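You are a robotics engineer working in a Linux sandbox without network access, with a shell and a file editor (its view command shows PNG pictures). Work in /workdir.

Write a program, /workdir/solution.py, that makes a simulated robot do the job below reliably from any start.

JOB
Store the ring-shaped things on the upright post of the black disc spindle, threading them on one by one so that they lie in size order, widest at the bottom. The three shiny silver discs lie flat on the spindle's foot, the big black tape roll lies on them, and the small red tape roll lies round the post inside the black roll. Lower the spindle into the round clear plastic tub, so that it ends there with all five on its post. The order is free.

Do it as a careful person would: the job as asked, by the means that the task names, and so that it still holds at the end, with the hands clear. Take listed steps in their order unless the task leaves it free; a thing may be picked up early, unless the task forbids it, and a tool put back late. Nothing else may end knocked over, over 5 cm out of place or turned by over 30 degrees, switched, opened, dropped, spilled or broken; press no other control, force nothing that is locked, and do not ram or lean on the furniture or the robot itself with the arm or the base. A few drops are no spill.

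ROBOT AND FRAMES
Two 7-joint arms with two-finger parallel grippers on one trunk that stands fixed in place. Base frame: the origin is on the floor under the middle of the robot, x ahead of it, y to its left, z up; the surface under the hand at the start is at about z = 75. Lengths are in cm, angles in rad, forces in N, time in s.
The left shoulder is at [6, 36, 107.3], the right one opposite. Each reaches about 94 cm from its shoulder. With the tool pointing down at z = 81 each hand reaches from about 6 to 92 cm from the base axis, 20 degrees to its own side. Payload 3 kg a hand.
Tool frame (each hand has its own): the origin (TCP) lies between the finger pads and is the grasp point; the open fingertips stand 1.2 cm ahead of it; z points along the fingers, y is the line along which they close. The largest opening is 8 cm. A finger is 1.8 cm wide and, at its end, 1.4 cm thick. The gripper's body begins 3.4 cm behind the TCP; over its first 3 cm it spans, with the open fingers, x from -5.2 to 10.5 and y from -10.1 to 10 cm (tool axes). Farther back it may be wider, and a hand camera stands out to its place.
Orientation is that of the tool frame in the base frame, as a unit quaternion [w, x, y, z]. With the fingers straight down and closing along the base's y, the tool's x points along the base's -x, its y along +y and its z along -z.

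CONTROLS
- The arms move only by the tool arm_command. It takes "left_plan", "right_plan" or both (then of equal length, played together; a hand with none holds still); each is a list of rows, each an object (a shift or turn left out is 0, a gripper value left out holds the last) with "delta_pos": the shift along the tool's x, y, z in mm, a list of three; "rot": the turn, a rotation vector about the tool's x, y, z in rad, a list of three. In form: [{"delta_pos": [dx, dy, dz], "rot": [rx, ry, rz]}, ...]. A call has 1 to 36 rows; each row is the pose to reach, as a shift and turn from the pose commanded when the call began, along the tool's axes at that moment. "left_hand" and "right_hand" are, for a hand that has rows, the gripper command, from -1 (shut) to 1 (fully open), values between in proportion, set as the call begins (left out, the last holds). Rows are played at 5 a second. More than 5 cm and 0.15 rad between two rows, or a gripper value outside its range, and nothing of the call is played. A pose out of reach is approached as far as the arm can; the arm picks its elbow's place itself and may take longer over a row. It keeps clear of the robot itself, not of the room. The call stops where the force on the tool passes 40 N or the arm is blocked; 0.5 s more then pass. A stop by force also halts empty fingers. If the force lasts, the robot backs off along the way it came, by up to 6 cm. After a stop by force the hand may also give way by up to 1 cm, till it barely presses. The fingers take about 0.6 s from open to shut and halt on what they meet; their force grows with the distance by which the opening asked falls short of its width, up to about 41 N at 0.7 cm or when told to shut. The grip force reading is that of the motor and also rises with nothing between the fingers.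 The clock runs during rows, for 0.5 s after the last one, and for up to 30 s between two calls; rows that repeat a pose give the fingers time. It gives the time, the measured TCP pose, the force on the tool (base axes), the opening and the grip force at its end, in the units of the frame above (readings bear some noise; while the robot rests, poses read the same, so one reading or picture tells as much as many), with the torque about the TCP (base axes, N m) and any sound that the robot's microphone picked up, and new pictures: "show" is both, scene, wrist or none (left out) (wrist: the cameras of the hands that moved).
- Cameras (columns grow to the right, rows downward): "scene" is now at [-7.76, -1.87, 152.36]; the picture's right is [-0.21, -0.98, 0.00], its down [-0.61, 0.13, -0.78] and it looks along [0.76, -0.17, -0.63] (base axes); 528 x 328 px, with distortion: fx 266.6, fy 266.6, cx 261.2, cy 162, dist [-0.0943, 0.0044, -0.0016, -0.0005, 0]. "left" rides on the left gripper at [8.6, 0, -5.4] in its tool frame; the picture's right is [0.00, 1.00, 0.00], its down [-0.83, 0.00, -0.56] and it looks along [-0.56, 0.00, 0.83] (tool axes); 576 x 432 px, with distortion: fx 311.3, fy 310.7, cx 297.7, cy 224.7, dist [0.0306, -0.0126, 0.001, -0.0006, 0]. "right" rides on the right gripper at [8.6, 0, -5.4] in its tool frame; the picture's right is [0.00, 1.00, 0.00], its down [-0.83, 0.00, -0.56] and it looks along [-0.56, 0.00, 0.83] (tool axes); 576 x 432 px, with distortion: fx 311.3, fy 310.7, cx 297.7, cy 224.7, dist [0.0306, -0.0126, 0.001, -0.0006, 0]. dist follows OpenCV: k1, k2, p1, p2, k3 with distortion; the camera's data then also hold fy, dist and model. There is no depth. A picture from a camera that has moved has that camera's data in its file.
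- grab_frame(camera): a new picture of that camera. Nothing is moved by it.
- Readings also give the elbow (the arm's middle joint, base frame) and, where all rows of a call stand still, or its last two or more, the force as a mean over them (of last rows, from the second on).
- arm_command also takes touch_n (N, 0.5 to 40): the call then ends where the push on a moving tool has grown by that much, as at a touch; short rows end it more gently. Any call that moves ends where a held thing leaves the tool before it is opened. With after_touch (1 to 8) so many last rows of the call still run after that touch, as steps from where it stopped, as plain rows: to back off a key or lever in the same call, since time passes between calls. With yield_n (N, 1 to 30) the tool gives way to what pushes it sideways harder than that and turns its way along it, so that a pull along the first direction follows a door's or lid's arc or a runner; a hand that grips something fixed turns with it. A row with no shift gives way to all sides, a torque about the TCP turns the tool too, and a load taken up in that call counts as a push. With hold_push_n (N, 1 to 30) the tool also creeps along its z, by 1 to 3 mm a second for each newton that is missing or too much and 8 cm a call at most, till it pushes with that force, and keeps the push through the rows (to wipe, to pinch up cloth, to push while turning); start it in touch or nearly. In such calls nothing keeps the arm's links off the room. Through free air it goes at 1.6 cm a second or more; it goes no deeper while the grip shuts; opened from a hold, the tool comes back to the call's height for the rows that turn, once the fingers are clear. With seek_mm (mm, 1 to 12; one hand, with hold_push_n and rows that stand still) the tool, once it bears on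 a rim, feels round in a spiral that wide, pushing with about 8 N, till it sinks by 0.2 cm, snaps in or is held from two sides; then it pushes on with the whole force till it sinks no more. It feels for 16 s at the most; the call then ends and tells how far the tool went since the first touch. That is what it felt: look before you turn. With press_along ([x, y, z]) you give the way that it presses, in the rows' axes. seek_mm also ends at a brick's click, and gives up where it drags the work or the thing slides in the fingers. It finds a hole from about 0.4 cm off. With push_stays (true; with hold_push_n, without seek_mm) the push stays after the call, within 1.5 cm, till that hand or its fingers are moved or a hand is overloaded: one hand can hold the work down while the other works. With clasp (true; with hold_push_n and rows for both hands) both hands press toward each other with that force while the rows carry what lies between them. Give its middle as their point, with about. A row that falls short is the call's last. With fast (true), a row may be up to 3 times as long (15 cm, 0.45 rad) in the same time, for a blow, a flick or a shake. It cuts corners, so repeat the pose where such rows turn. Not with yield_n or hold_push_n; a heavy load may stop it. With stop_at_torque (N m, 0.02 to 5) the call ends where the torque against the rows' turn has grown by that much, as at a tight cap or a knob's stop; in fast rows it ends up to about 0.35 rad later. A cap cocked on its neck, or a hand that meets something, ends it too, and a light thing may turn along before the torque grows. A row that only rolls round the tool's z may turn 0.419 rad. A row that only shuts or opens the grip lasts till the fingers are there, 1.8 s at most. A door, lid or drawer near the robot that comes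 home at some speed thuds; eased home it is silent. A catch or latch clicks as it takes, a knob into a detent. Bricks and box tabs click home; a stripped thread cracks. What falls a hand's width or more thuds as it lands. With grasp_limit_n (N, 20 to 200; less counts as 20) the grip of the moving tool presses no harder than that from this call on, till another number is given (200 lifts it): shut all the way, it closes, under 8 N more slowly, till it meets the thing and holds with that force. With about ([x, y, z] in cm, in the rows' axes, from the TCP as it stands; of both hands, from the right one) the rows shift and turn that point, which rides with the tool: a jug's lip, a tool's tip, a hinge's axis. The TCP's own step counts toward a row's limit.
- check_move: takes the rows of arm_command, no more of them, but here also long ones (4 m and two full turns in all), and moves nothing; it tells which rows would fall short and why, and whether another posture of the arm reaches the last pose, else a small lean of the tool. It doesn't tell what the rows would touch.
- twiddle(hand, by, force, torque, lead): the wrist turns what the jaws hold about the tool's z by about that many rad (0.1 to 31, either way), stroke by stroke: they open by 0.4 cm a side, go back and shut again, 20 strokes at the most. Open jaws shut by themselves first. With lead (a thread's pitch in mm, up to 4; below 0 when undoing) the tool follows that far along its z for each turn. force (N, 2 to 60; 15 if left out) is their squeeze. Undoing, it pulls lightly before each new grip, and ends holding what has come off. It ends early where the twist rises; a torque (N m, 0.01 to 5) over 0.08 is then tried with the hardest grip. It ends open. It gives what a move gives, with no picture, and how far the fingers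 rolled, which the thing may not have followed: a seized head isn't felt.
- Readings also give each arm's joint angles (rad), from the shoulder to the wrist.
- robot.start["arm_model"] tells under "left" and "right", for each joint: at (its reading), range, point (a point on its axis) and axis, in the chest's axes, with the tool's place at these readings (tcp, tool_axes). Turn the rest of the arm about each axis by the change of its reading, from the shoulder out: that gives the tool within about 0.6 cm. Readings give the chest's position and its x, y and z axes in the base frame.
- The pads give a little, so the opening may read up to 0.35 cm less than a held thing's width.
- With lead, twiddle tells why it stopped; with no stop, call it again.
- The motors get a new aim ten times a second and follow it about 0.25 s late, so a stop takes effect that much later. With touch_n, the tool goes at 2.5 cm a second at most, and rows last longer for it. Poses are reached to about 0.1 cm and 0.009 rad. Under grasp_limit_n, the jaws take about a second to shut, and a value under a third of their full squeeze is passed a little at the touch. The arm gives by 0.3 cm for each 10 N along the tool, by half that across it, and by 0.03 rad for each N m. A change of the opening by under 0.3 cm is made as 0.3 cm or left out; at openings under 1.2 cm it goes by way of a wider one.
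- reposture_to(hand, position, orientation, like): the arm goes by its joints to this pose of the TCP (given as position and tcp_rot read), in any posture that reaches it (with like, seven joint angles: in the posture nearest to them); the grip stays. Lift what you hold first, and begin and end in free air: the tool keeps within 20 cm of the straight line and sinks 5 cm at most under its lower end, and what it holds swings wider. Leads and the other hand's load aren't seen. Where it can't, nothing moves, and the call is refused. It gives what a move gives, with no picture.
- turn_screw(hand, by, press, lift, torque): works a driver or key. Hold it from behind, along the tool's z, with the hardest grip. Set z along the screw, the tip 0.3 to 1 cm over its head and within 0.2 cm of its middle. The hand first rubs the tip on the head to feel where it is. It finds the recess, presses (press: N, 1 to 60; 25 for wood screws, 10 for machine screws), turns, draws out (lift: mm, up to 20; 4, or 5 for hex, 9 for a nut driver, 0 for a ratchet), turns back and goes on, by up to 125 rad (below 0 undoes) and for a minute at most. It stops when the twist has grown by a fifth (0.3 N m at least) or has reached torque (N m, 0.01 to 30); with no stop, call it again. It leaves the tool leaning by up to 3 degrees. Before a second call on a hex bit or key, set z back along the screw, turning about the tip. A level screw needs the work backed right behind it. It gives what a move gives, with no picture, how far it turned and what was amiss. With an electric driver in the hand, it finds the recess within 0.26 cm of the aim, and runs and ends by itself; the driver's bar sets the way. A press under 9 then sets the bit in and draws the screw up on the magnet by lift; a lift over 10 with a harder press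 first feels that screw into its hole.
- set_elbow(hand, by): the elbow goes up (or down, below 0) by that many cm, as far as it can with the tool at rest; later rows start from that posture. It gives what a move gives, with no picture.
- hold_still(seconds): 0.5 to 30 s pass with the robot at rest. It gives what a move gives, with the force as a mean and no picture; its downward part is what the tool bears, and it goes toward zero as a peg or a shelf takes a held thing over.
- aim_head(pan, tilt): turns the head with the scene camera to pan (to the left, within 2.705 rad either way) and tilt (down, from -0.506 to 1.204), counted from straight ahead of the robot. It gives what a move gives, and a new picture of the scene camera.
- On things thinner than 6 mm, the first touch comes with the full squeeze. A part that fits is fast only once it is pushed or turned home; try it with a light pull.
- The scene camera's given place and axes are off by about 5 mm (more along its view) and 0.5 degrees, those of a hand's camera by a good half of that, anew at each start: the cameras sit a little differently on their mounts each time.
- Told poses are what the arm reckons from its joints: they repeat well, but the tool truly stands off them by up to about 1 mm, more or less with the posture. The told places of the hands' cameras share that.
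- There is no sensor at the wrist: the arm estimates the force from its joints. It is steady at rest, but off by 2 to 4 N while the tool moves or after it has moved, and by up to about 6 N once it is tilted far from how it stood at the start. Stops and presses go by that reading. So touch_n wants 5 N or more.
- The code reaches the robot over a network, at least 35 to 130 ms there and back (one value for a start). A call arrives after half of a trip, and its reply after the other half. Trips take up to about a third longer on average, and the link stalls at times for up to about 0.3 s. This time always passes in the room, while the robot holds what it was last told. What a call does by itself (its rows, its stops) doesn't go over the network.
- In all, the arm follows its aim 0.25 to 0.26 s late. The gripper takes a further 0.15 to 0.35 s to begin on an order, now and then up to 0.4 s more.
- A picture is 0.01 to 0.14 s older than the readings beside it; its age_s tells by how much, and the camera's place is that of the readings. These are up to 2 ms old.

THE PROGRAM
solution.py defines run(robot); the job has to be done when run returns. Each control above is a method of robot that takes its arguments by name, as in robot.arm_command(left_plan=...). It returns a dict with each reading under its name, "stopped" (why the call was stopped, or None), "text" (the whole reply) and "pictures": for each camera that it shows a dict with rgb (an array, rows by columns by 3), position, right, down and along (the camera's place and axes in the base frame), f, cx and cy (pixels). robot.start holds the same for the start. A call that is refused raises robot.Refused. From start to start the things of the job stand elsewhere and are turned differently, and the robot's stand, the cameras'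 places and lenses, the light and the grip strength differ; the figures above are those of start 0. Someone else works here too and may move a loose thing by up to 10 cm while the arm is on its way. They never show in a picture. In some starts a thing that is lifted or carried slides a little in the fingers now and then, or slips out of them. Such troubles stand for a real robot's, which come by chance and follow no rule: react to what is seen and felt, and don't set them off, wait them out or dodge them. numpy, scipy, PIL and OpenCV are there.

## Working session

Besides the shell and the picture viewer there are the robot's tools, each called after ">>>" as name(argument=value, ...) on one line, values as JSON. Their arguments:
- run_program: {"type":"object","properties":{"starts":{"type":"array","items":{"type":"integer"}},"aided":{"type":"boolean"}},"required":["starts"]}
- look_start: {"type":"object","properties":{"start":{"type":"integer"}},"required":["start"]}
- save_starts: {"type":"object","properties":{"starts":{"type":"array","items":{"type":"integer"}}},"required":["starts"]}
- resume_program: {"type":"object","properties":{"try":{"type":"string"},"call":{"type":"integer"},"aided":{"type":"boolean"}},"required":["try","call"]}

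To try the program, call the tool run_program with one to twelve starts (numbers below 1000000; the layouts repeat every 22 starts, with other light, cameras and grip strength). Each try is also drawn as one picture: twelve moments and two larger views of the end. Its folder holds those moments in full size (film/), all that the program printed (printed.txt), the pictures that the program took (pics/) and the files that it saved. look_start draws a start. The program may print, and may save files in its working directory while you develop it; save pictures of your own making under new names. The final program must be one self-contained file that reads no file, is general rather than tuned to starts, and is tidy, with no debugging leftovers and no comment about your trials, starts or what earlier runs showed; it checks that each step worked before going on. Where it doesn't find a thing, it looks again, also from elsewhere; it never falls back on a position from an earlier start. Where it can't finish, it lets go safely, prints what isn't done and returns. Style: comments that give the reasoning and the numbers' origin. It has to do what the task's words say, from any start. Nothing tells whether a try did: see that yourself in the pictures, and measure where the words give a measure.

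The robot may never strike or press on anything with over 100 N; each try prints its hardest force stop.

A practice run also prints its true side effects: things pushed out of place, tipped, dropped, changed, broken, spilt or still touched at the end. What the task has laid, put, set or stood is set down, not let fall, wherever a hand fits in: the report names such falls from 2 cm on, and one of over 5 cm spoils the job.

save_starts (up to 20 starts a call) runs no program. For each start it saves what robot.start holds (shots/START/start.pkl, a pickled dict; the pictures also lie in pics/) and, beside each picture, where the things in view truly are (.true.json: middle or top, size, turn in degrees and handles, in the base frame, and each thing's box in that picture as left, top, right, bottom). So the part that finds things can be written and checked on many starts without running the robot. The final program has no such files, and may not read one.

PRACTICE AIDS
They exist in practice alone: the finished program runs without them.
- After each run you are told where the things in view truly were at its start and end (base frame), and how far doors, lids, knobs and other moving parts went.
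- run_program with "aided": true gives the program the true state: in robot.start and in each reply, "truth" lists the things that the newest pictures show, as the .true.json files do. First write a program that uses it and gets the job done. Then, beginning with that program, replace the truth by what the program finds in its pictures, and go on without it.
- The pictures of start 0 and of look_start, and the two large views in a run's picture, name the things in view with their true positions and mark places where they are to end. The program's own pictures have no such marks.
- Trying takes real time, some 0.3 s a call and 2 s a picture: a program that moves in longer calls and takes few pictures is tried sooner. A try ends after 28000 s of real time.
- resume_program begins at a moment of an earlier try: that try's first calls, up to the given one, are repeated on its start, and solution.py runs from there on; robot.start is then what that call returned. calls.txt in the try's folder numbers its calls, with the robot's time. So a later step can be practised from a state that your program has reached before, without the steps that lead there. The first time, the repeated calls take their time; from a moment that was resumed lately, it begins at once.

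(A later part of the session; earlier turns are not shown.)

```bash
cd /workdir && ls && cat mk.sh && wc -l parts/*.py
```

```text
k1.py
lay.py
mk.sh
mont.py
my
parts
parts_bak1
pics
runs
shots
solution.py
start0
tv.py
#!/bin/sh
# mk.sh [d]: build solution.py from parts (d: with debug wrapper)
cd /workdir; cat parts/p1_head.py parts/p2_vision.py parts/p2b_survey.py parts/p3_arm.py parts/p4_desk.py parts/p5_job.py > solution.py
[ "$1" = d ] && cat parts/debug.py >> solution.py
python -c "import ast;ast.parse(open('/workdir/solution.py').read())"
   68 parts/base0.py
   48 parts/debug.py
   62 parts/p1_head.py
  252 parts/p2_vision.py
   77 parts/p2b_survey.py
  208 parts/p3_arm.py
  184 parts/p4_desk.py
  456 parts/p5_job.py
    3 parts/view0.py
 1358 total
```

```bash
cd /workdir && cat parts/p1_head.py parts/p2_vision.py
```

```text
"""Thread three discs and two tape rolls onto a spindle, and lower the spindle into its tub.

A disc is wider than the jaws open and lies flat, so it is first slid a little over the desk's
edge and then taken by its rim, with the hand on its side. That hand reaches 10 cm below the disc,
so it can follow the disc down the post only beside the desk: the spindle is brought to the edge.
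No finger fits between the two rolls, so the red one is set down first and the black one round it.

Lengths are in cm and in the base frame unless a comment says otherwise.
"""
from collections import namedtuple
from dataclasses import dataclass
from itertools import permutations, product

import cv2
import numpy as np
from scipy.optimize import least_squares
from scipy.spatial.transform import Rotation

HANDS = ("left", "right")
UP = np.array([0.0, 0.0, 1.0])
DOWN = np.diag([-1.0, 1.0, -1.0])  # tool axes with the fingers straight down
DESK_Z = 75.0
# A hand's camera in its tool frame: its place, and its right, down and viewing axes as columns.
CAMERA_PLACE = np.array([8.6, 0.0, -5.4])
CAMERA_AXES = np.array([[0.0, 1.0, 0.0], [-0.827, 0.0, -0.562], [-0.562, 0.0, 0.827]]).T
CAMERA_SLANT = 34.2  # degrees between its view and the fingers

# Sizes of the things, as measured in close pictures flattened onto their top faces.
RADIUS = {"disc": 6.0, "spindle": 6.05, "red": 3.1, "black": 5.75, "tub": 6.5}
HEIGHT = {"disc": 0.12, "spindle": 11.0, "red": 1.9, "black": 4.8, "tub": 7.3}
NAME = {"disc": "disc", "spindle": "spindle", "red": "red roll", "black": "black roll", "tub": "tub"}
SINGLE_KINDS = ("spindle", "red", "black", "tub")
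DISC_COUNT = 3
FOOT_HEIGHT = 0.6
STACK_HEIGHT = FOOT_HEIGHT + DISC_COUNT * HEIGHT["disc"]
POST_RADIUS = 0.65
TUB_FLOOR = 0.35


class Setback(Exception):
    """A step did not work; the job goes on from a fresh look at the desk."""

    def __init__(self, message, weight=1):
        super().__init__(message)
        self.weight = weight  # what is unlikely to mend counts as several setbacks


def turn(axis, degrees):
    """Rotation matrix about a base axis ('x', 'y', 'z') or about a unit vector."""
    axis = np.eye(3)["xyz".index(axis)] if isinstance(axis, str) else axis
    return Rotation.from_rotvec(axis * np.radians(degrees)).as_matrix()


def at_height(point, z):
    return np.array([point[0], point[1], z], float)


def apart(a, b):
    """Distance of two points as seen from above."""
    return float(np.hypot(a[0] - b[0], a[1] - b[1]))


# --------------------------------------------------------------------------------------------
# Seeing. Every thing is a set of coaxial circles of known size. The discs mirror the room and
# the desk glares, so things are found by these outlines; colour only tells them apart.
# --------------------------------------------------------------------------------------------

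# A ring is the outline of a round wall. near and far are its heights above the thing's underside
# on the side toward the camera and on the other: a wall stands out by its lower edge in front and
# by its upper edge behind. tint is the way in RGB in which the inside differs (zero: any way).
Ring = namedtuple("Ring", "radius near far tint")
Sight = namedtuple("Sight", "place score")  # a thing's place is the middle of its underside
ANY, PALER, DARKER = np.zeros(3), np.array([0.0, 0.6, 0.8]), np.array([-0.8, -0.5, -0.3])
BLUER, CARDBOARD = np.array([-0.6, 0.0, 0.8]), np.array([0.4, 0.9, 0.2])
RINGS = {
    "disc": [Ring(6.0, 0.02, 0.12, ANY), Ring(1.9, 0.13, 0.13, ANY), Ring(0.75, 0.12, 0.0, ANY)],
    "spindle": [Ring(6.04, 0.03, 0.5, ANY)],
    "stack": [Ring(6.02, 0.03, STACK_HEIGHT, ANY)],  # the spindle with all discs on its foot
    "post": [Ring(POST_RADIUS, 11.0, 11.0, ANY)],
    # Inside the black roll the post has half the contrast. From aside, it shows by the lower edge of its bevel.
    "shaded post": [Ring(POST_RADIUS, 10.7, 10.7, 2 * BLUER)],
    "red": [Ring(3.1, 0.0, 1.9, ANY), Ring(2.05, 1.9, 1.9, CARDBOARD)],
    "black": [Ring(5.75, 0.0, 4.8, DARKER), Ring(4.1, 4.8, 4.8, CARDBOARD), Ring(3.78, 4.8, 4.8, -CARDBOARD)],
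    "tub": [Ring(6.55, 7.0, 7.3, PALER), Ring(6.33, 7.4, 6.9, -PALER), Ring(6.44, 0.15, 0.4, BLUER)],
}
# The post's flanks: the height from which they show, and their tint.
FLANKS = {"spindle": (2.0, DARKER), "stack": (4.0, ANY), "shaded post": (5.0, 2 * BLUER)}
EDGE_STEP = 2.5  # grey levels per pixel; weaker slopes are grain or shading
SURE = 0.62  # a thing in plain view scores about 0.9, chance patterns stay under 0.5


class View:
    """A hand camera's picture. fix is the camera's offset from its told pose, in its own axes."""

    def __init__(self, picture, fix, opening):
        self.image = cv2.GaussianBlur(np.asarray(picture["rgb"], np.float32), (0, 0), 0.8)
        self.focal = np.array([picture["f"], picture.get("fy", picture["f"])], float)
        self.centre = np.array([picture["cx"], picture["cy"]], float)
        self.dist = np.array(picture.get("dist", np.zeros(5)), float)
        axes = np.column_stack([picture["right"], picture["down"], picture["along"]])
        self.told = np.array(picture["position"], float), Rotation.from_matrix(axes).as_matrix()
        self.correct(fix)
        self.free = self._beside_fingers(opening)

    def correct(self, fix):
        position, axes = self.told
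        self.position = position + axes @ fix[:3]
        self.axes = axes @ Rotation.from_rotvec(fix[3:]).as_matrix()

    def _beside_fingers(self, opening):
        """Mask of the pixels that the hand's own fingers leave free (outline in tool axes)."""
        mask = np.ones(self.image.shape[:2], np.uint8)
        position, axes = self.told
        pad = [(0.0, 1.2), (1.5, 1.2), (0.0, -0.7), (1.5, -0.7)]
        shank = [(0.6, -0.7), (1.5, -0.7), (1.2, -3.4), (2.6, -2.2), (2.6, -3.4)]
        for side in (-1, 1):
            for part in (pad, shank):
                corners = np.array([[x, side * (opening / 2 + y), z] for x in (-1, 1) for y, z in part])
                pixels = self.project(position + (corners - CAMERA_PLACE) @ CAMERA_AXES @ axes.T)
                cv2.fillConvexPoly(mask, cv2.convexHull(pixels.astype(np.int32)), 0)
        return cv2.erode(mask, np.ones((9, 9), np.uint8), borderValue=0).astype(np.float32)

    def project(self, points):
        local = (points - self.position) @ self.axes
        depth = np.maximum(local[..., 2], 1e-3)
        x, y = np.clip(local[..., 0] / depth, -2, 2), np.clip(local[..., 1] / depth, -2, 2)
        k1, k2, p1, p2, k3 = self.dist
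        r2 = np.minimum(x * x + y * y, 2.0)  # the lens model holds only inside the picture
        gain = 1 + r2 * (k1 + r2 * (k2 + r2 * k3))
        bent = [x * gain + 2 * p1 * x * y + p2 * (r2 + 2 * x * x),
                y * gain + p1 * (r2 + 2 * y * y) + 2 * p2 * x * y]
        return np.stack(bent, -1) * self.focal + self.centre

    @staticmethod
    def _sample(image, pixels):
        grid = pixels.reshape(pixels.shape[0], -1, 2).astype(np.float32)
        return cv2.remap(image, grid, None, cv2.INTER_LINEAR).reshape(pixels.shape[:-1] + image.shape[2:])

    def colour(self, pixels):
        return self._sample(self.image, pixels)

    def shows(self, pixels):
        return self._sample(self.free, pixels) > 0.99

    def flatten(self, xs, ys, z):
        """The picture redrawn on a grid in the level plane z, and where it is valid."""
        x, y = np.meshgrid(xs, ys, indexing="ij")
        pixels = self.project(np.stack([x, y, np.full_like(x, z)], -1))
        return self.colour(pixels), self.shows(pixels)

    def ring_colour(self, place, radius, height):
        """Median colour on a level circle; NaN where none of it is in view."""
        pixels = self.project(place + radius * spokes(36) + height * UP)
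        seen = self.shows(pixels)
        return np.median(self.colour(pixels)[seen], 0) if seen.any() else np.full(3, np.nan)


def spokes(count):
    angle = np.arange(count) * 2 * np.pi / count
    return np.stack([np.cos(angle), np.sin(angle), np.zeros(count)], -1)


def warmth(colour):
    """About 0.35 on the orange desk, under 0.15 on the floor and on grey things."""
    return (colour[..., 0] - colour[..., 2]) / (colour.sum(-1) + 20)


def outline(view, kind, place):
    """Points of the outline relative to place, with tangent, outward direction, tint, ring number."""
    toward = at_height(view.position - place, 0)
    parts = []
    for number, ring in enumerate(RINGS[kind]):
        out = spokes(int(24 + 12 * ring.radius))
        height = np.where(out @ toward > ring.radius, ring.near, ring.far)
        parts.append((ring.radius * out + np.outer(height, UP), np.cross(UP, out), out,
                      np.tile(ring.tint, (len(out), 1)), np.full(len(out), number)))
    if kind in FLANKS and np.linalg.norm(toward) > 4:  # they show only from aside
        lowest, tint = FLANKS[kind]
        flank = np.cross(UP, toward) / np.linalg.norm(toward)
        out, height = np.repeat([flank, -flank], 16, 0), np.tile(np.linspace(lowest, 10.5, 16), 2)
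        parts.append((POST_RADIUS * out + np.outer(height, UP), np.tile(UP, (32, 1)), out,
                      np.tile(tint, (32, 1)), np.full(32, 1)))
    return [np.concatenate(column) for column in zip(*parts)]


Edges = namedtuple("Edges", "points pixels normals ring seen found")


def find_edges(view, kind, place, window):
    """For each outline point, the best edge within window pixels across the outline."""
    points, tangent, out, tint, ring = outline(view, kind, place)
    pixels = view.project(place + points)
    along = view.project(place + points + 0.01 * tangent) - pixels
    normals = along[:, ::-1] * [1, -1] / (np.linalg.norm(along, axis=1, keepdims=True) + 1e-12)
    outward = view.project(place + points + 0.01 * out) - pixels
    normals *= np.where((normals * outward).sum(1) < 0, -1, 1)[:, None]
    steps = np.arange(-window - 1, window + 1.01, 0.5)
    profile = view.colour(pixels[:, None] + steps[None, :, None] * normals[:, None])
    fall, steps = profile[:, :-2] - profile[:, 2:], steps[1:-1]
    slope = np.where(tint.any(1)[:, None], (fall * tint[:, None]).sum(2), np.linalg.norm(fall, axis=2))
    middle = slope[:, 1:-1]
    peak = (middle >= slope[:, :-2]) & (middle > slope[:, 2:]) & (middle > EDGE_STEP)
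    merit = peak * np.sqrt(np.abs(middle)) * np.exp(-(steps[1:-1] / window) ** 2)
    best, rows = merit.argmax(1) + 1, np.arange(len(points))
    before, top, after = slope[rows, best - 1], slope[rows, best], slope[rows, best + 1]
    shift = steps[best] + np.clip(0.25 * (after - before) / (2 * top - before - after + 1e-6), -0.25, 0.25)
    seen = view.shows(pixels + window * normals) & view.shows(pixels - window * normals)
    return Edges(points, pixels + shift[:, None] * normals, normals, ring, seen, seen & peak.any(1))


def misfit(view, edges, place):
    """How many pixels each found edge lies off the outline of the thing at place."""
    return ((view.project(place + edges.points) - edges.pixels) * edges.normals).sum(1)


def fit(view, kind, place, free_height=False):
    """Pull a guessed place onto the picture's edges. Gives it and each ring's share that fits."""
    place, axes = np.array(place, float), np.eye(3)[:3 if free_height else 2]
    per_cm = view.focal[0] / np.linalg.norm(view.position - place)
    for window in (max(3.0, round(0.5 * per_cm)), max(2.5, round(0.25 * per_cm)), 2.5, 2.0):
        edges = find_edges(view, kind, place, window)
        for _ in range(5):
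            error = misfit(view, edges, place)
            slopes = np.stack([misfit(view, edges, place + 0.01 * a) - error for a in axes], 1) / 0.01
            weight = edges.found / (1 + (error / (0.3 * window)) ** 2)
            normal = slopes.T @ (slopes * weight[:, None]) + np.eye(len(axes))
            place -= np.linalg.solve(normal, slopes.T @ (weight * error)) @ axes
    good = edges.found & (np.abs(misfit(view, edges, place)) < max(1.0, 0.08 * per_cm))
    # A ring of which less than a third is in view cannot earn a full share.
    shares = [good[on].sum() / max(edges.seen[on].sum(), on.sum() / 3)
              for on in (edges.ring == n for n in np.unique(edges.ring))]
    return place, shares


def post_shows(view, place):
    """Whether it is dark along a post at place."""
    pixels = view.project(place + np.outer(np.linspace(4.0, 10.0, 14), UP))
    greens = view.colour(pixels)[view.shows(pixels), 1]
    dark = greens < 0.5 * np.percentile(view.image[::8, ::8, 0], 85)  # the post has about 0.25
    return len(dark) > 4 and dark.mean() > 0.7


def check(view, kind, guess, free_height=False):
    """Fit a thing near the guess, and score from 0 to 1 how surely it is one of this kind."""
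    place, shares = fit(view, kind, guess, free_height)
    if kind == "disc":
        weights, plausible = (0.45, 0.3, 0.25), warmth(view.ring_colour(place, 1.35, 0.1)) < 0.15
    elif kind == "shaded post":  # the weights make up for a part of its outline that is lost in the dark
        weights, plausible = (0.8, 0.35), post_shows(view, place)
    elif kind in ("spindle", "stack", "post"):
        # The foot is as wide as a disc, but no desk shows in its middle.
        holed = kind == "spindle" and warmth(view.ring_colour(place, 0.3, 0.0)) > 0.06
        weights, plausible = (0.7, 0.3) if len(shares) > 1 else (1.0,), post_shows(view, place) and not holed
    elif kind == "red":
        red, green, _ = view.ring_colour(place, 2.6, 1.9)
        weights, plausible = (0.4, 0.6), red > 1.1 * green  # glare leaves no more of its colour
    elif kind == "black":
        weights, plausible = (0.2, 0.5, 0.3), warmth(view.ring_colour(place, 4.9, 4.8)) < 0.15
    else:
        weights, plausible = (0.45, 0.4, 0.15), True
    return Sight(place, plausible * np.dot(shares, weights[:len(shares)]))


def ring_votes(view, ring, xs, ys, z):
    """For each grid point, the share of a ring about it that lies on edges running along it."""
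    cell = xs[1] - xs[0]
    flat, valid = view.flatten(xs, ys, z + ring.far)
    flat = cv2.GaussianBlur(flat, (0, 0), 0.8)
    valid = cv2.erode(valid.astype(np.uint8), np.ones((5, 5), np.uint8))
    gx, gy = np.gradient(flat, axis=(0, 1))
    span = np.arange(-int(ring.radius / cell) - 3, int(ring.radius / cell) + 4) * cell
    kx, ky = np.meshgrid(span, span, indexing="ij")
    band = np.exp(-0.5 * ((np.hypot(kx, ky) - ring.radius) / (0.6 * cell)) ** 2)
    angle = np.arctan2(ky, kx)
    if not ring.tint.any():  # doubled angles make an edge count whichever side is brighter
        power = (gx * gx + gy * gy).sum(2) + (1.5 * EDGE_STEP) ** 2
        fields, angle = [(gx * gx - gy * gy).sum(2) / power, 2 * (gx * gy).sum(2) / power], 2 * angle
    else:
        gx, gy = -gx @ np.float32(ring.tint), -gy @ np.float32(ring.tint)
        fields = [g / np.sqrt(gx * gx + gy * gy + (1.5 * EDGE_STEP) ** 2) for g in (gx, gy)]
    kernels = [(band * wave / band.sum()).astype(np.float32) for wave in (np.cos(angle), np.sin(angle))]
    return sum(cv2.filter2D(f * valid, -1, k, borderType=cv2.BORDER_CONSTANT) for f, k in zip(fields, kernels))


def find(view, kind, near, reach, free_height=False):
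    """The things of a kind that stand at near's height within reach of it, the surest first."""
    span = np.arange(-reach - 7.5, reach + 7.5, 0.2)
    xs, ys = near[0] + span, near[1] + span
    votes = np.mean([ring_votes(view, ring, xs, ys, near[2]).clip(0) ** 2 for ring in RINGS[kind]], 0) ** 0.5
    votes[np.hypot(*np.meshgrid(span, span)) > reach] = 0
    peaks = np.argwhere((votes == cv2.dilate(votes, np.ones((9, 9)))) & (votes > 0.16))
    peaks = sorted(peaks, key=lambda ij: -votes[ij[0], ij[1]])[:10]
    return distinct([check(view, kind, [xs[i], ys[j], near[2]], free_height) for i, j in peaks])


def distinct(sights):
    """The sure sights, the surest first, without repeats."""
    kept = []
    for sight in sorted(sights, key=lambda s: -s.score):
        if sight.score > SURE and all(apart(sight.place, other.place) > 2.5 for other in kept):
            kept.append(sight)
    return kept



def locate(view, kind, near, reach=1.5, free_height=False):
    """The place of a thing that ought to be near. If its height is free, it may have slid down in the fingers."""
    offsets = [np.zeros(3), *0.6 * spokes(6), *np.outer(np.arange(0.5, 3.5, 0.5) if free_height else [], -UP)]
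    sights = [check(view, kind, near + offset, free_height) for offset in offsets]
    sights += find(view, kind, near, reach, free_height)
    sights = distinct([sight for sight in sights if apart(sight.place, near) < reach + 0.5])
    if not sights:
        raise Setback(f"the {NAME.get(kind, kind)} is not where it was expected")
    return sights[0].place
```

```bash
cd /workdir && cat parts/p2b_survey.py parts/p3_arm.py
```

```text
def in_view(view, kind, place):
    return view.shows(view.project(place + outline(view, kind, place)[0])).mean() > 0.6


def find_in_all(views, kind):
    """The things of a kind on the desk, scored over all views: a chance pattern suits only one."""
    # The height is left free, as a camera that is not yet calibrated may sit 1 cm off along its view.
    finds = [find(view, kind, at_height(view.position, DESK_Z), 40.0, True) for view in views]
    sights = []
    for place, _ in distinct(sum(finds, [])):
        scores = [max([s.score for s in found if apart(s.place, place) < 2.5], default=0) for found in finds]
        misses = sum(score == 0 and in_view(view, kind, place) for score, view in zip(scores, views))
        sights.append(Sight(at_height(place, DESK_Z), sum(scores) - 0.3 * misses))
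    return distinct(sights)


def calibrate(views, things):
    """Each hand's camera offset and the things' places, such that all pictures agree.

    views are (hand, View) and things (kind, place). Seen from several sides, a thing's place
    can be told from the camera's offset, which turns with the hand. Corrects the views in place.
    """
    expected = np.tile([0.3, 0.3, 0.6, 0.006, 0.006, 0.006], 2)  # the stated size of the offsets, cm and rad

    def apply(unknowns):
        for hand, view in views:
            view.correct(unknowns[:12].reshape(2, 6)[HANDS.index(hand)])
        return [at_height(xy, place[2]) for xy, (_, place) in zip(unknowns[12:].reshape(-1, 2), things)]

    def errors(unknowns):
        places = apply(unknowns)
        misfits = [misfit(view, edges, places[n])[edges.found] for view, n, edges in sightings]
        return np.concatenate([unknowns[:12] / expected, *misfits])

    unknowns = np.concatenate([np.zeros(12), *[place[:2] for _, place in things]])
    for _ in range(2):  # the second round takes the edges from the corrected views
        sightings = []
        for n, ((kind, _), guess) in enumerate(zip(things, apply(unknowns))):
            for _, view in views:
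                for sight in find(view, kind, guess, 2.5, True)[:1] if in_view(view, kind, guess) else []:
                    sightings.append((view, n, find_edges(view, kind, sight.place, 2.0)))
        unknowns = least_squares(errors, unknowns, loss="soft_l1", f_scale=0.5, x_scale="jac").x
    return unknowns[:12].reshape(2, 6), apply(unknowns)


def desk_edge(views):
    """The desk's front edge as a function x(y): where the grey floor first gives way to orange."""
    xs, ys = np.arange(25.0, 75.0, 0.1), np.arange(-50.0, 50.0, 1.0)
    points = []
    for view in views:
        flat, valid = view.flatten(xs, ys, DESK_Z)
        for y, warm, shown in zip(ys, warmth(flat).T, valid.T):
            first = np.argmax(shown & (warm > 0.17))
            # From in front of the edge, the desk's front face would pass for its top.
            if first > 20 and shown[first - 20:first].all() and xs[first] < view.position[0]:
                points.append((y, xs[first]))
    if len(points) < 30:
        raise Setback("the desk's edge was not found")
    y, x = np.transpose(points)
    line = np.poly1d([np.percentile(x, 30)])  # things that cover the edge only make it seem farther
    for tolerance in (3.0, 1.5, 0.7, 0.3):
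        near = np.abs(x - line(y)) <= max(tolerance, np.percentile(np.abs(x - line(y)), 25))
        line = np.poly1d(np.polyfit(y[near], x[near], 1))
    return line


def covered_spots(views):
    """Points of the desk's plane at which no view shows bare desk."""
    xs, ys = np.arange(35.0, 100.0, 1.0), np.arange(-70.0, 70.0, 1.0)
    seen, bare = 0, False
    for view in views:
        flat, valid = view.flatten(xs, ys, DESK_Z)
        seen, bare = seen + valid, bare | (valid & (flat[..., 0] > 1.12 * flat[..., 1] + 10))
    covered = cv2.morphologyEx(((seen > 0) & ~bare).astype(np.uint8), cv2.MORPH_OPEN, np.ones((3, 3)))
    return np.argwhere(covered) + [xs[0], ys[0]]


# --------------------------------------------------------------------------------------------
# Moving. A pose is the TCP's position with the tool's axes as the columns of a matrix.
# --------------------------------------------------------------------------------------------

Pose = namedtuple("Pose", "position axes")
FREE_Z = 98.0  # a change of posture may sink 5 cm and swing the hand; the post reaches z = 86
REST_JOINTS = np.array([0.0, -0.2, 0.0, 2.3, 0.0, 1.1, 0.0])  # elbow up, fingers down
SIDE_JOINTS = np.array([1.45, 0.87, -0.21, 2.26, -1.83, 1.41, -1.55])  # elbow out, fingers level
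JOINT_MARGIN = 0.2  # rad that a planned posture keeps from the joints' limits
FEEL, GUARD = 5.0, 8.0  # N: the lightest touch that the arm can tell, and one clear of its drift


def attitude(yaw, lean):
    """Tool axes: fingers down, leant away from the camera's side by lean, then turned by yaw."""
    return turn("z", yaw) @ turn("y", lean) @ DOWN


def viewpoint(target, distance, axes):
    """The pose in which the hand's camera looks at target from that distance."""
    return Pose(target - axes @ (CAMERA_PLACE + distance * CAMERA_AXES[:, 2]), axes)


def raised(pose, height):
    return Pose(pose.position + height * UP, pose.axes)


def above(pose):
    return Pose(at_height(pose.position, max(pose.position[2], FREE_Z)), pose.axes)


def between(start, end, step, twist=0.12):
    """Poses from start (left out) to end, at most step cm and twist rad apart."""
    shift, spin = end.position - start.position, Rotation.from_matrix(start.axes.T @ end.axes).as_rotvec()
    count = int(max(np.linalg.norm(shift) / step, np.linalg.norm(spin) / twist)) + 1
    return [Pose(start.position + share * shift, start.axes @ Rotation.from_rotvec(share * spin).as_matrix())
            for share in np.arange(1, count + 1) / count]


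def polyline(poses, step, twist=0.12):
    return [pose for start, end in zip(poses, poses[1:]) for pose in between(start, end, step, twist)]


class Linkage:
    """An arm's joints, to choose postures from which a whole movement stays within their range."""

    def __init__(self, start, hand):
        model = start["arm_model"][hand]
        axes, origin = np.array(start["chest axes"]), np.array(start["chest position"])
        self.zero, (self.low, self.high) = np.array(model["at"]), np.array(model["range"]).T
        self.points, self.axes = np.array(model["point"]) @ axes + origin, np.array(model["axis"]) @ axes
        self.tool = Pose(np.array(model["tcp"]) @ axes + origin, (np.array(model["tool_axes"]) @ axes).T)

    def forward(self, joints):
        """The tool's pose and how it changes with each joint (30 cm weigh as much as 1 rad)."""
        rotation, shift, points, axes = np.eye(3), np.zeros(3), [], []
        turns = Rotation.from_rotvec(self.axes * (joints - self.zero)[:, None]).as_matrix()
        for point, axis, joint_turn in zip(self.points, self.axes, turns):
            points.append(rotation @ point + shift)
            axes.append(rotation @ axis)
            shift, rotation = shift + rotation @ (point - joint_turn @ point), rotation @ joint_turn
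        position = rotation @ self.tool.position + shift
        slopes = np.hstack([np.cross(axes, position - points) / 30, axes]).T
        return Pose(position, rotation @ self.tool.axes), slopes

    def solve(self, pose, joints):
        """Joint angles near the given ones for a pose, and their margin (below 0: out of reach)."""
        for rounds_left in range(50, 0, -1):
            reached, slopes = self.forward(joints)
            error = np.r_[(pose.position - reached.position) / 30,
                          Rotation.from_matrix(pose.axes @ reached.axes.T).as_rotvec()]
            inverse = slopes.T @ np.linalg.inv(slopes @ slopes.T + 1e-3 * np.eye(6))
            change = inverse @ error
            if rounds_left > 8:  # the spare joint eases those that are near a limit
                strain = (2 * joints - self.low - self.high) / (self.high - self.low)
                change -= (np.eye(7) - inverse @ slopes) @ (0.6 * strain ** 5)
            joints = np.clip(joints + change * min(1, 0.3 / (np.abs(change).max() + 1e-9)), self.low, self.high)
        margin = min((joints - self.low).min(), (self.high - joints).min())
        return joints, margin if np.linalg.norm(error) < 0.01 else -1.0

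    def posture(self, poses):
        """Joint angles above the first pose from which rows reach all the poses, or None."""
        best, best_margin = None, JOINT_MARGIN
        for roll in (-2.6, -0.8, 1.0):  # the wrist may wind either way
            first, least = self.solve(above(poses[0]), np.r_[REST_JOINTS[:6], roll])
            joints = first
            for pose in polyline([above(poses[0]), *poses], 25.0, 0.8):
                if least > best_margin:
                    joints, margin = self.solve(pose, joints)
                    least = min(least, margin)
            if least > best_margin:
                best, best_margin = first, least + 0.05
        return best


class Arm:
    """One hand and its camera. A move that is stopped or falls short raises Setback."""

    def __init__(self, robot, hand):
        self.robot, self.hand, self.side = robot, hand, 1.0 if hand == "left" else -1.0
        self.linkage = Linkage(robot.start, hand)
        self.camera_fix = np.zeros(6)
        self.rest = Pose(np.array([42.0, 42.0 * self.side, 108.0]), DOWN)  # out of the other's way
        self.way_out = []  # poses that lead from beside the desk back into free air
        self.trail = None  # the poses gone through since a thing was taken; None with empty fingers
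        self.loose_opening = 8.0
        self._read(robot.start)

    def _read(self, reply):
        w, x, y, z = reply[f"{self.hand}_tcp_rot"]
        self.position = np.array(reply[f"{self.hand}_position"], float)
        self.axes = Rotation.from_quat([x, y, z, w]).as_matrix()
        self.opening = reply[f"{self.hand}_gripper_width"]

    @property
    def pose(self):
        return Pose(self.position, self.axes)

    def look(self):
        picture = self.robot.grab_frame(camera=self.hand)["pictures"][self.hand]
        return View(picture, self.camera_fix, self.opening)

    def follow(self, poses, step=3.0, opening=None, touch=None):
        """Go straight from pose to pose, step cm a row. True if a touch of that many N ended it."""
        ahead = polyline([self.pose, *poses], step)
        options = {} if touch is None else {"touch_n": touch}
        if opening is not None:
            options[f"{self.hand}_hand"] = opening / 4 - 1
        while ahead:
            stretch, ahead = ahead[:36], ahead[36:]
            rows = [{"delta_pos": (10 * (pose.position - self.position) @ self.axes).tolist(),
                     "rot": Rotation.from_matrix(self.axes.T @ pose.axes).as_rotvec().tolist()}
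                    for pose in stretch]
            reply = self.robot.arm_command(**{f"{self.hand}_plan": rows}, **options)
            self._read(reply)
            if "left the tool" in (reply["stopped"] or ""):
                self.trail = None
            if self.trail is not None:
                reached = np.argmin([np.linalg.norm(pose.position - self.position) for pose in stretch])
                self.trail += stretch[:reached + 1]
            if touch and "as much as was asked" in (reply["stopped"] or ""):
                return True
            if reply["stopped"] or "out of reach" in reply["text"]:
                raise Setback(reply["stopped"] or f"a pose was out of the {self.hand} hand's reach")
        return False

    def move(self, position, axes=None, **how):
        return self.follow([Pose(np.array(position, float), self.axes if axes is None else axes)], **how)

    def move_to_height(self, z, **how):
        return self.move(at_height(self.position, z), **how)

    def take(self, width, loose_opening):
        """Shut the fingers on a thing of that width; they open to loose_opening to let it go."""
        self.move(self.position, opening=0.0)
        self.trail, self.loose_opening = [self.pose], loose_opening
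        if abs(self.opening - width) > 0.5:  # the pads give by up to 0.35 cm
            raise Setback(f"the {self.hand} fingers shut to {self.opening} cm, not {width}")

    def release(self):
        self.trail = None
        self.move(self.position, opening=self.loose_opening)

    def put_back(self):
        """Take what the hand holds back the way it came, which is known to be clear, and let go.

        A thing that has slid in the fingers stands before the way is at its end.
        """
        if self.trail is not None:
            way_back, self.trail = self.trail[::-1], None
            try:
                self.follow(way_back, step=1.6, touch=1.5 * GUARD)
            finally:
                self.release()

    def swing(self, pose, joints):
        """Change posture through free air."""
        x, y, z, w = Rotation.from_matrix(pose.axes).as_quat().tolist()
        goal = {"hand": self.hand, "position": pose.position.tolist(), "orientation": [w, x, y, z]}
        try:
            reply = self.robot.reposture_to(**goal, like=joints.tolist())
        except self.robot.Refused:  # its search for a way does not always succeed at once
            reply = self.robot.reposture_to(**goal, like=joints.tolist())
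        self._read(reply)
        if reply["stopped"]:
            raise Setback(reply["stopped"])

    def rise(self):
        while self.way_out:
            self.follow([self.way_out.pop()])
        if self.position[2] < FREE_Z - 0.5:
            self.move_to_height(FREE_Z)

    def travel(self, pose, joints=None, opening=8.0):
        """Up, across above everything on the desk, and down to the pose."""
        joints = self.linkage.posture([pose]) if joints is None else joints
        if joints is None:
            raise Setback(f"no posture of the {self.hand} arm reaches {pose.position.round()}")
        self.rise()
        self.swing(above(pose), joints)
        if pose.position[2] < FREE_Z or abs(opening - self.opening) > 0.3:
            self.follow([pose], opening=opening)

    def park(self):
        if np.linalg.norm(self.position - self.rest.position) > 2:
            self.rise()
            self.swing(self.rest, REST_JOINTS)
```

```bash
cd /workdir && cat parts/p4_desk.py
```

```text
# --------------------------------------------------------------------------------------------
# Planning: where things can go on the desk, and how much room a hand has.
# --------------------------------------------------------------------------------------------

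# Distances of a thing's middle behind the desk's edge.
DISC_INSET = 3.0  # the disc overhangs by 3 cm: room for the lower finger, and far from tipping
STAND_INSET = 6.3  # the foot is wholly on the desk and the hand's body 2.8 cm in front of it
SIDE_REACH = 24.0  # farther from the middle, a level hand's wrist comes too near its shoulder
STAND_REACH = 12.0  # both hands reach a spindle this far from the middle
ELBOW_ROOM = 0.8  # gap that a sliding disc keeps from other things
STAND_RADIUS = 7.0  # room that is kept for the foot, with 1 cm for a slide that ends off its goal
CLUTTER_HEIGHT = 9.0  # what is not part of the job is taken to be as tall as the carton beside it


@dataclass(eq=False)
class Thing:
    kind: str
    place: np.ndarray


def hand_points(opening):
    """Points on the outside of fingers, body, camera and wrist, in tool axes."""
    half = opening / 2
    fingers = [(x, s * (half + y), z) for x in (-0.9, 0.9) for s in (-1, 1) for y, z in ((1.5, 1.2), (2.6, -2.2))]
    body = [(s * x, y, z) for s in (-1, 1) for y in np.linspace(-10, 10, 9) for x, z in ((2, -3.4), (3.2, -9))]
    bulges = [(x, y, z) for y in (-2, 2) for x, z in ((-5.2, -4.2), (-5.2, -8), (-5, -16), (9, -4.7), (10.9, -6.7))]
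    return np.array(fingers + body + bulges)


def way_is_free(starts, ends, others):
    """Whether a disc can slide straight from starts to ends (arrays) past the (radius, place)s."""
    way = ends - starts
    free = np.ones(way.shape[:-1], bool)
    for radius, place in others:
        offset = at_height(place, DESK_Z) - starts
        share = ((offset * way).sum(-1) / ((way * way).sum(-1) + 1e-9)).clip(0, 1)
        # A disc that already lies too near may still move away.
        least = np.minimum(radius + RADIUS["disc"] + ELBOW_ROOM, np.linalg.norm(offset, axis=-1) - 0.1)
        free &= np.linalg.norm(offset - share[..., None] * way, axis=-1) >= least
    return free


class Desk:
    """What a survey showed: the edge, the job's things and the spots where other things stand."""

    def __init__(self, edge, things, covered):
        self.edge, self.things = edge, things
        by_kind = {thing.kind: thing for thing in things}
        self.spindle, self.red, self.black, self.tub = (by_kind[kind] for kind in SINGLE_KINDS)
        foreign = covered[:, 0] > edge(covered[:, 1]) + 4
        for thing in things:
            foreign &= np.linalg.norm(covered - thing.place[:2], axis=1) > RADIUS[thing.kind] + 2.5
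        self.clutter = covered[foreign]
        self.pickups = np.array([self.behind_edge(y, DISC_INSET) for y in np.arange(1 - SIDE_REACH, SIDE_REACH)])
        spots = [self.behind_edge(y, inset) for y in np.arange(-44, 45, 2.0) for inset in np.arange(4, 21, 2.0)]
        self.parking = np.array([spot for spot in spots if self.clutter_gap(spot[None]) > RADIUS["disc"] + 1])

    @property
    def discs(self):
        return [thing for thing in self.things if thing.kind == "disc"]

    def behind_edge(self, y, inset):
        return np.array([self.edge(y) + inset, y, DESK_Z])

    def inset(self, place):
        return place[0] - self.edge(place[1])

    def clutter_gap(self, points):
        return np.linalg.norm(points[:, None, :2] - self.clutter, axis=2).min(initial=99.0)

    def off_post(self, thing):
        return apart(thing.place, self.spindle.place)

    def is_round_post(self, thing):
        return self.off_post(thing) < RADIUS[thing.kind] / 2

    @property
    def load(self):
        """The spindle and the rolls that are round its post, from the bottom up."""
        return list(filter(self.is_round_post, (self.spindle, self.red, self.black)))

    def spindle_is_at_edge(self):
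        return abs(self.inset(self.spindle.place) - STAND_INSET) < 1.0 and abs(self.spindle.place[1]) < STAND_REACH + 2

    def can_take(self, disc):
        return -1.5 < self.inset(disc.place) - DISC_INSET < 0.6 and abs(disc.place[1]) < SIDE_REACH

    def spot_aside(self, moved):
        """A place out of the way for a roll, with room for the fingers round it."""
        def merit(spot):
            gaps = [apart(spot, thing.place) - RADIUS[thing.kind] for thing in self.things if thing is not moved]
            return min(self.inset(spot), *gaps, 10.0) + 0.05 * abs(spot[1]) - 0.02 * apart(spot, moved.place)

        return max(self.parking, key=merit).copy()

    def cost_of_staying(self, disc, stand):
        """What it costs later on, in cm of sliding, to leave a disc where it is while the spindle goes to the stand."""
        if apart(disc.place, stand) < RADIUS["disc"] + RADIUS["spindle"] + ELBOW_ROOM:
            return np.inf
        if self.can_take(disc):
            return 0.0
        others = [(RADIUS[thing.kind], thing.place) for thing in (self.red, self.black, self.tub)]
        return 20.0 if way_is_free(disc.place, self.pickups, [*others, (STAND_RADIUS, stand)]).any() else 29.0

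    def plan_stand(self):
        """A place for the spindle at the edge (or None), and the slides (disc, goal) that must clear it."""
        best = np.inf, None, []
        goals = np.vstack([self.pickups, self.parking])
        # Costs are cm of sliding; a disc that is left out of a level hand's reach needs about 25 more.
        later = np.r_[np.zeros(len(self.pickups)), np.full(len(self.parking), 25.0)]
        for y, order in product(np.arange(-STAND_REACH, STAND_REACH + 1), permutations(self.discs)):
            stand = self.behind_edge(y, STAND_INSET)
            gap = min(apart(thing.place, stand) - RADIUS[thing.kind] - RADIUS["spindle"]
                      for thing in (self.red, self.black, self.tub))
            cost, slides = 0.4 * abs(y) + max(0.0, 5 - gap) ** 2 if gap > 1 else np.inf, []
            beside_stand = np.linalg.norm(goals - stand, axis=1) > STAND_RADIUS + RADIUS["disc"] + ELBOW_ROOM
            places = {thing: thing.place for thing in self.things}
            for disc in order:
                others = [(RADIUS[thing.kind], place) for thing, place in places.items() if thing is not disc]
                fits = way_is_free(disc.place, goals, others) & beside_stand
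                costs = np.where(fits, 5 + np.linalg.norm(goals - disc.place, axis=1) + later, np.inf)
                staying = self.cost_of_staying(disc, stand)
                cost += min(staying, costs.min())
                if costs.min() < staying:
                    places[disc] = goals[costs.argmin()]
                    slides.append((disc, places[disc]))
            if cost < best[0]:
                best = cost, stand, slides
        return best[1:]

    def plan_fetch(self):
        """The next slide (disc, goal) on a disc's shortest way to the edge, by one corner at most, or None."""
        least, slide = np.inf, None
        for disc in self.discs:
            others = [(RADIUS[thing.kind] + 0.5 * (thing is self.spindle), thing.place)
                      for thing in self.things if thing is not disc]
            corners = np.vstack([self.pickups, self.parking])
            corners = corners[way_is_free(disc.place, corners, others)][:, None]
            onward = np.linalg.norm(self.pickups - corners, axis=2)
            costs = np.linalg.norm(corners - disc.place, axis=2) + onward + 10 * (onward > 0)
            costs = np.where(way_is_free(corners, self.pickups, others), costs, np.inf).min(1)
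            if costs.min(initial=np.inf) < least:
                least, slide = costs.min(), (disc, corners[costs.argmin(), 0])
        return slide

    def obstacles(self, handled):
        """All but the handled things as upright cylinders (place, radius, z of the top)."""
        for thing in self.things:
            shapes = [(RADIUS[thing.kind], HEIGHT[thing.kind])]
            if thing is self.spindle:
                shapes = [(POST_RADIUS, HEIGHT["spindle"]), (RADIUS["spindle"], STACK_HEIGHT)]
            if thing not in handled:
                yield from ((thing.place, radius, thing.place[2] + height) for radius, height in shapes)

    def crowding(self, pose, opening, handled):
        """A cost that grows as a hand in this pose comes within 4 cm of things it does not handle."""
        points = pose.position + hand_points(opening) @ pose.axes.T
        cost = max(0.0, 4 - self.clutter_gap(points[points[:, 2] < DESK_Z + CLUTTER_HEIGHT])) ** 2
        for place, radius, top in self.obstacles([*handled, *self.discs]):
            beside = np.linalg.norm(points[:, :2] - place[:2], axis=1) - radius
            gap = np.maximum(beside, points[:, 2] - top).min(initial=4.0)
            cost += (4 - gap) ** 2 + 50 * (gap < 0.8)
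        return cost

    def plan_carry(self, start, end, carried, clearance):
        """Poses that take held things from start to above end, with that much room under them.

        They stay low where the desk is free, so that a thing that slips out does not fall far.
        """
        bottom = carried[0].place + RADIUS[carried[0].kind] * np.vstack([spokes(18), spokes(9) / 2, np.zeros(3)])
        points = np.vstack([hand_points(8.0), (bottom - start.position) @ start.axes])
        poses, heights = [start, *between(start, end, 1.4)], []
        for pose in poses:
            places = pose.position + points @ pose.axes.T
            over_clutter = np.linalg.norm(places[:, None, :2] - self.clutter, axis=2).min(1, initial=99.0) < 1.5
            ground = DESK_Z + CLUTTER_HEIGHT * over_clutter
            for place, radius, top in self.obstacles(carried):
                over = np.linalg.norm(places[:, :2] - place[:2], axis=1) < radius + 1.5
                ground = np.maximum(ground, top * over)
            heights.append(pose.position[2] + (ground + clearance - places[:, 2]).max())
        # Each pose is as high as its neighbours need, so that the slopes between them are clear too.
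        return [Pose(at_height(pose.position, max(heights[max(0, n - 1):n + 2])), pose.axes)
                for n, pose in enumerate(poses)]
```

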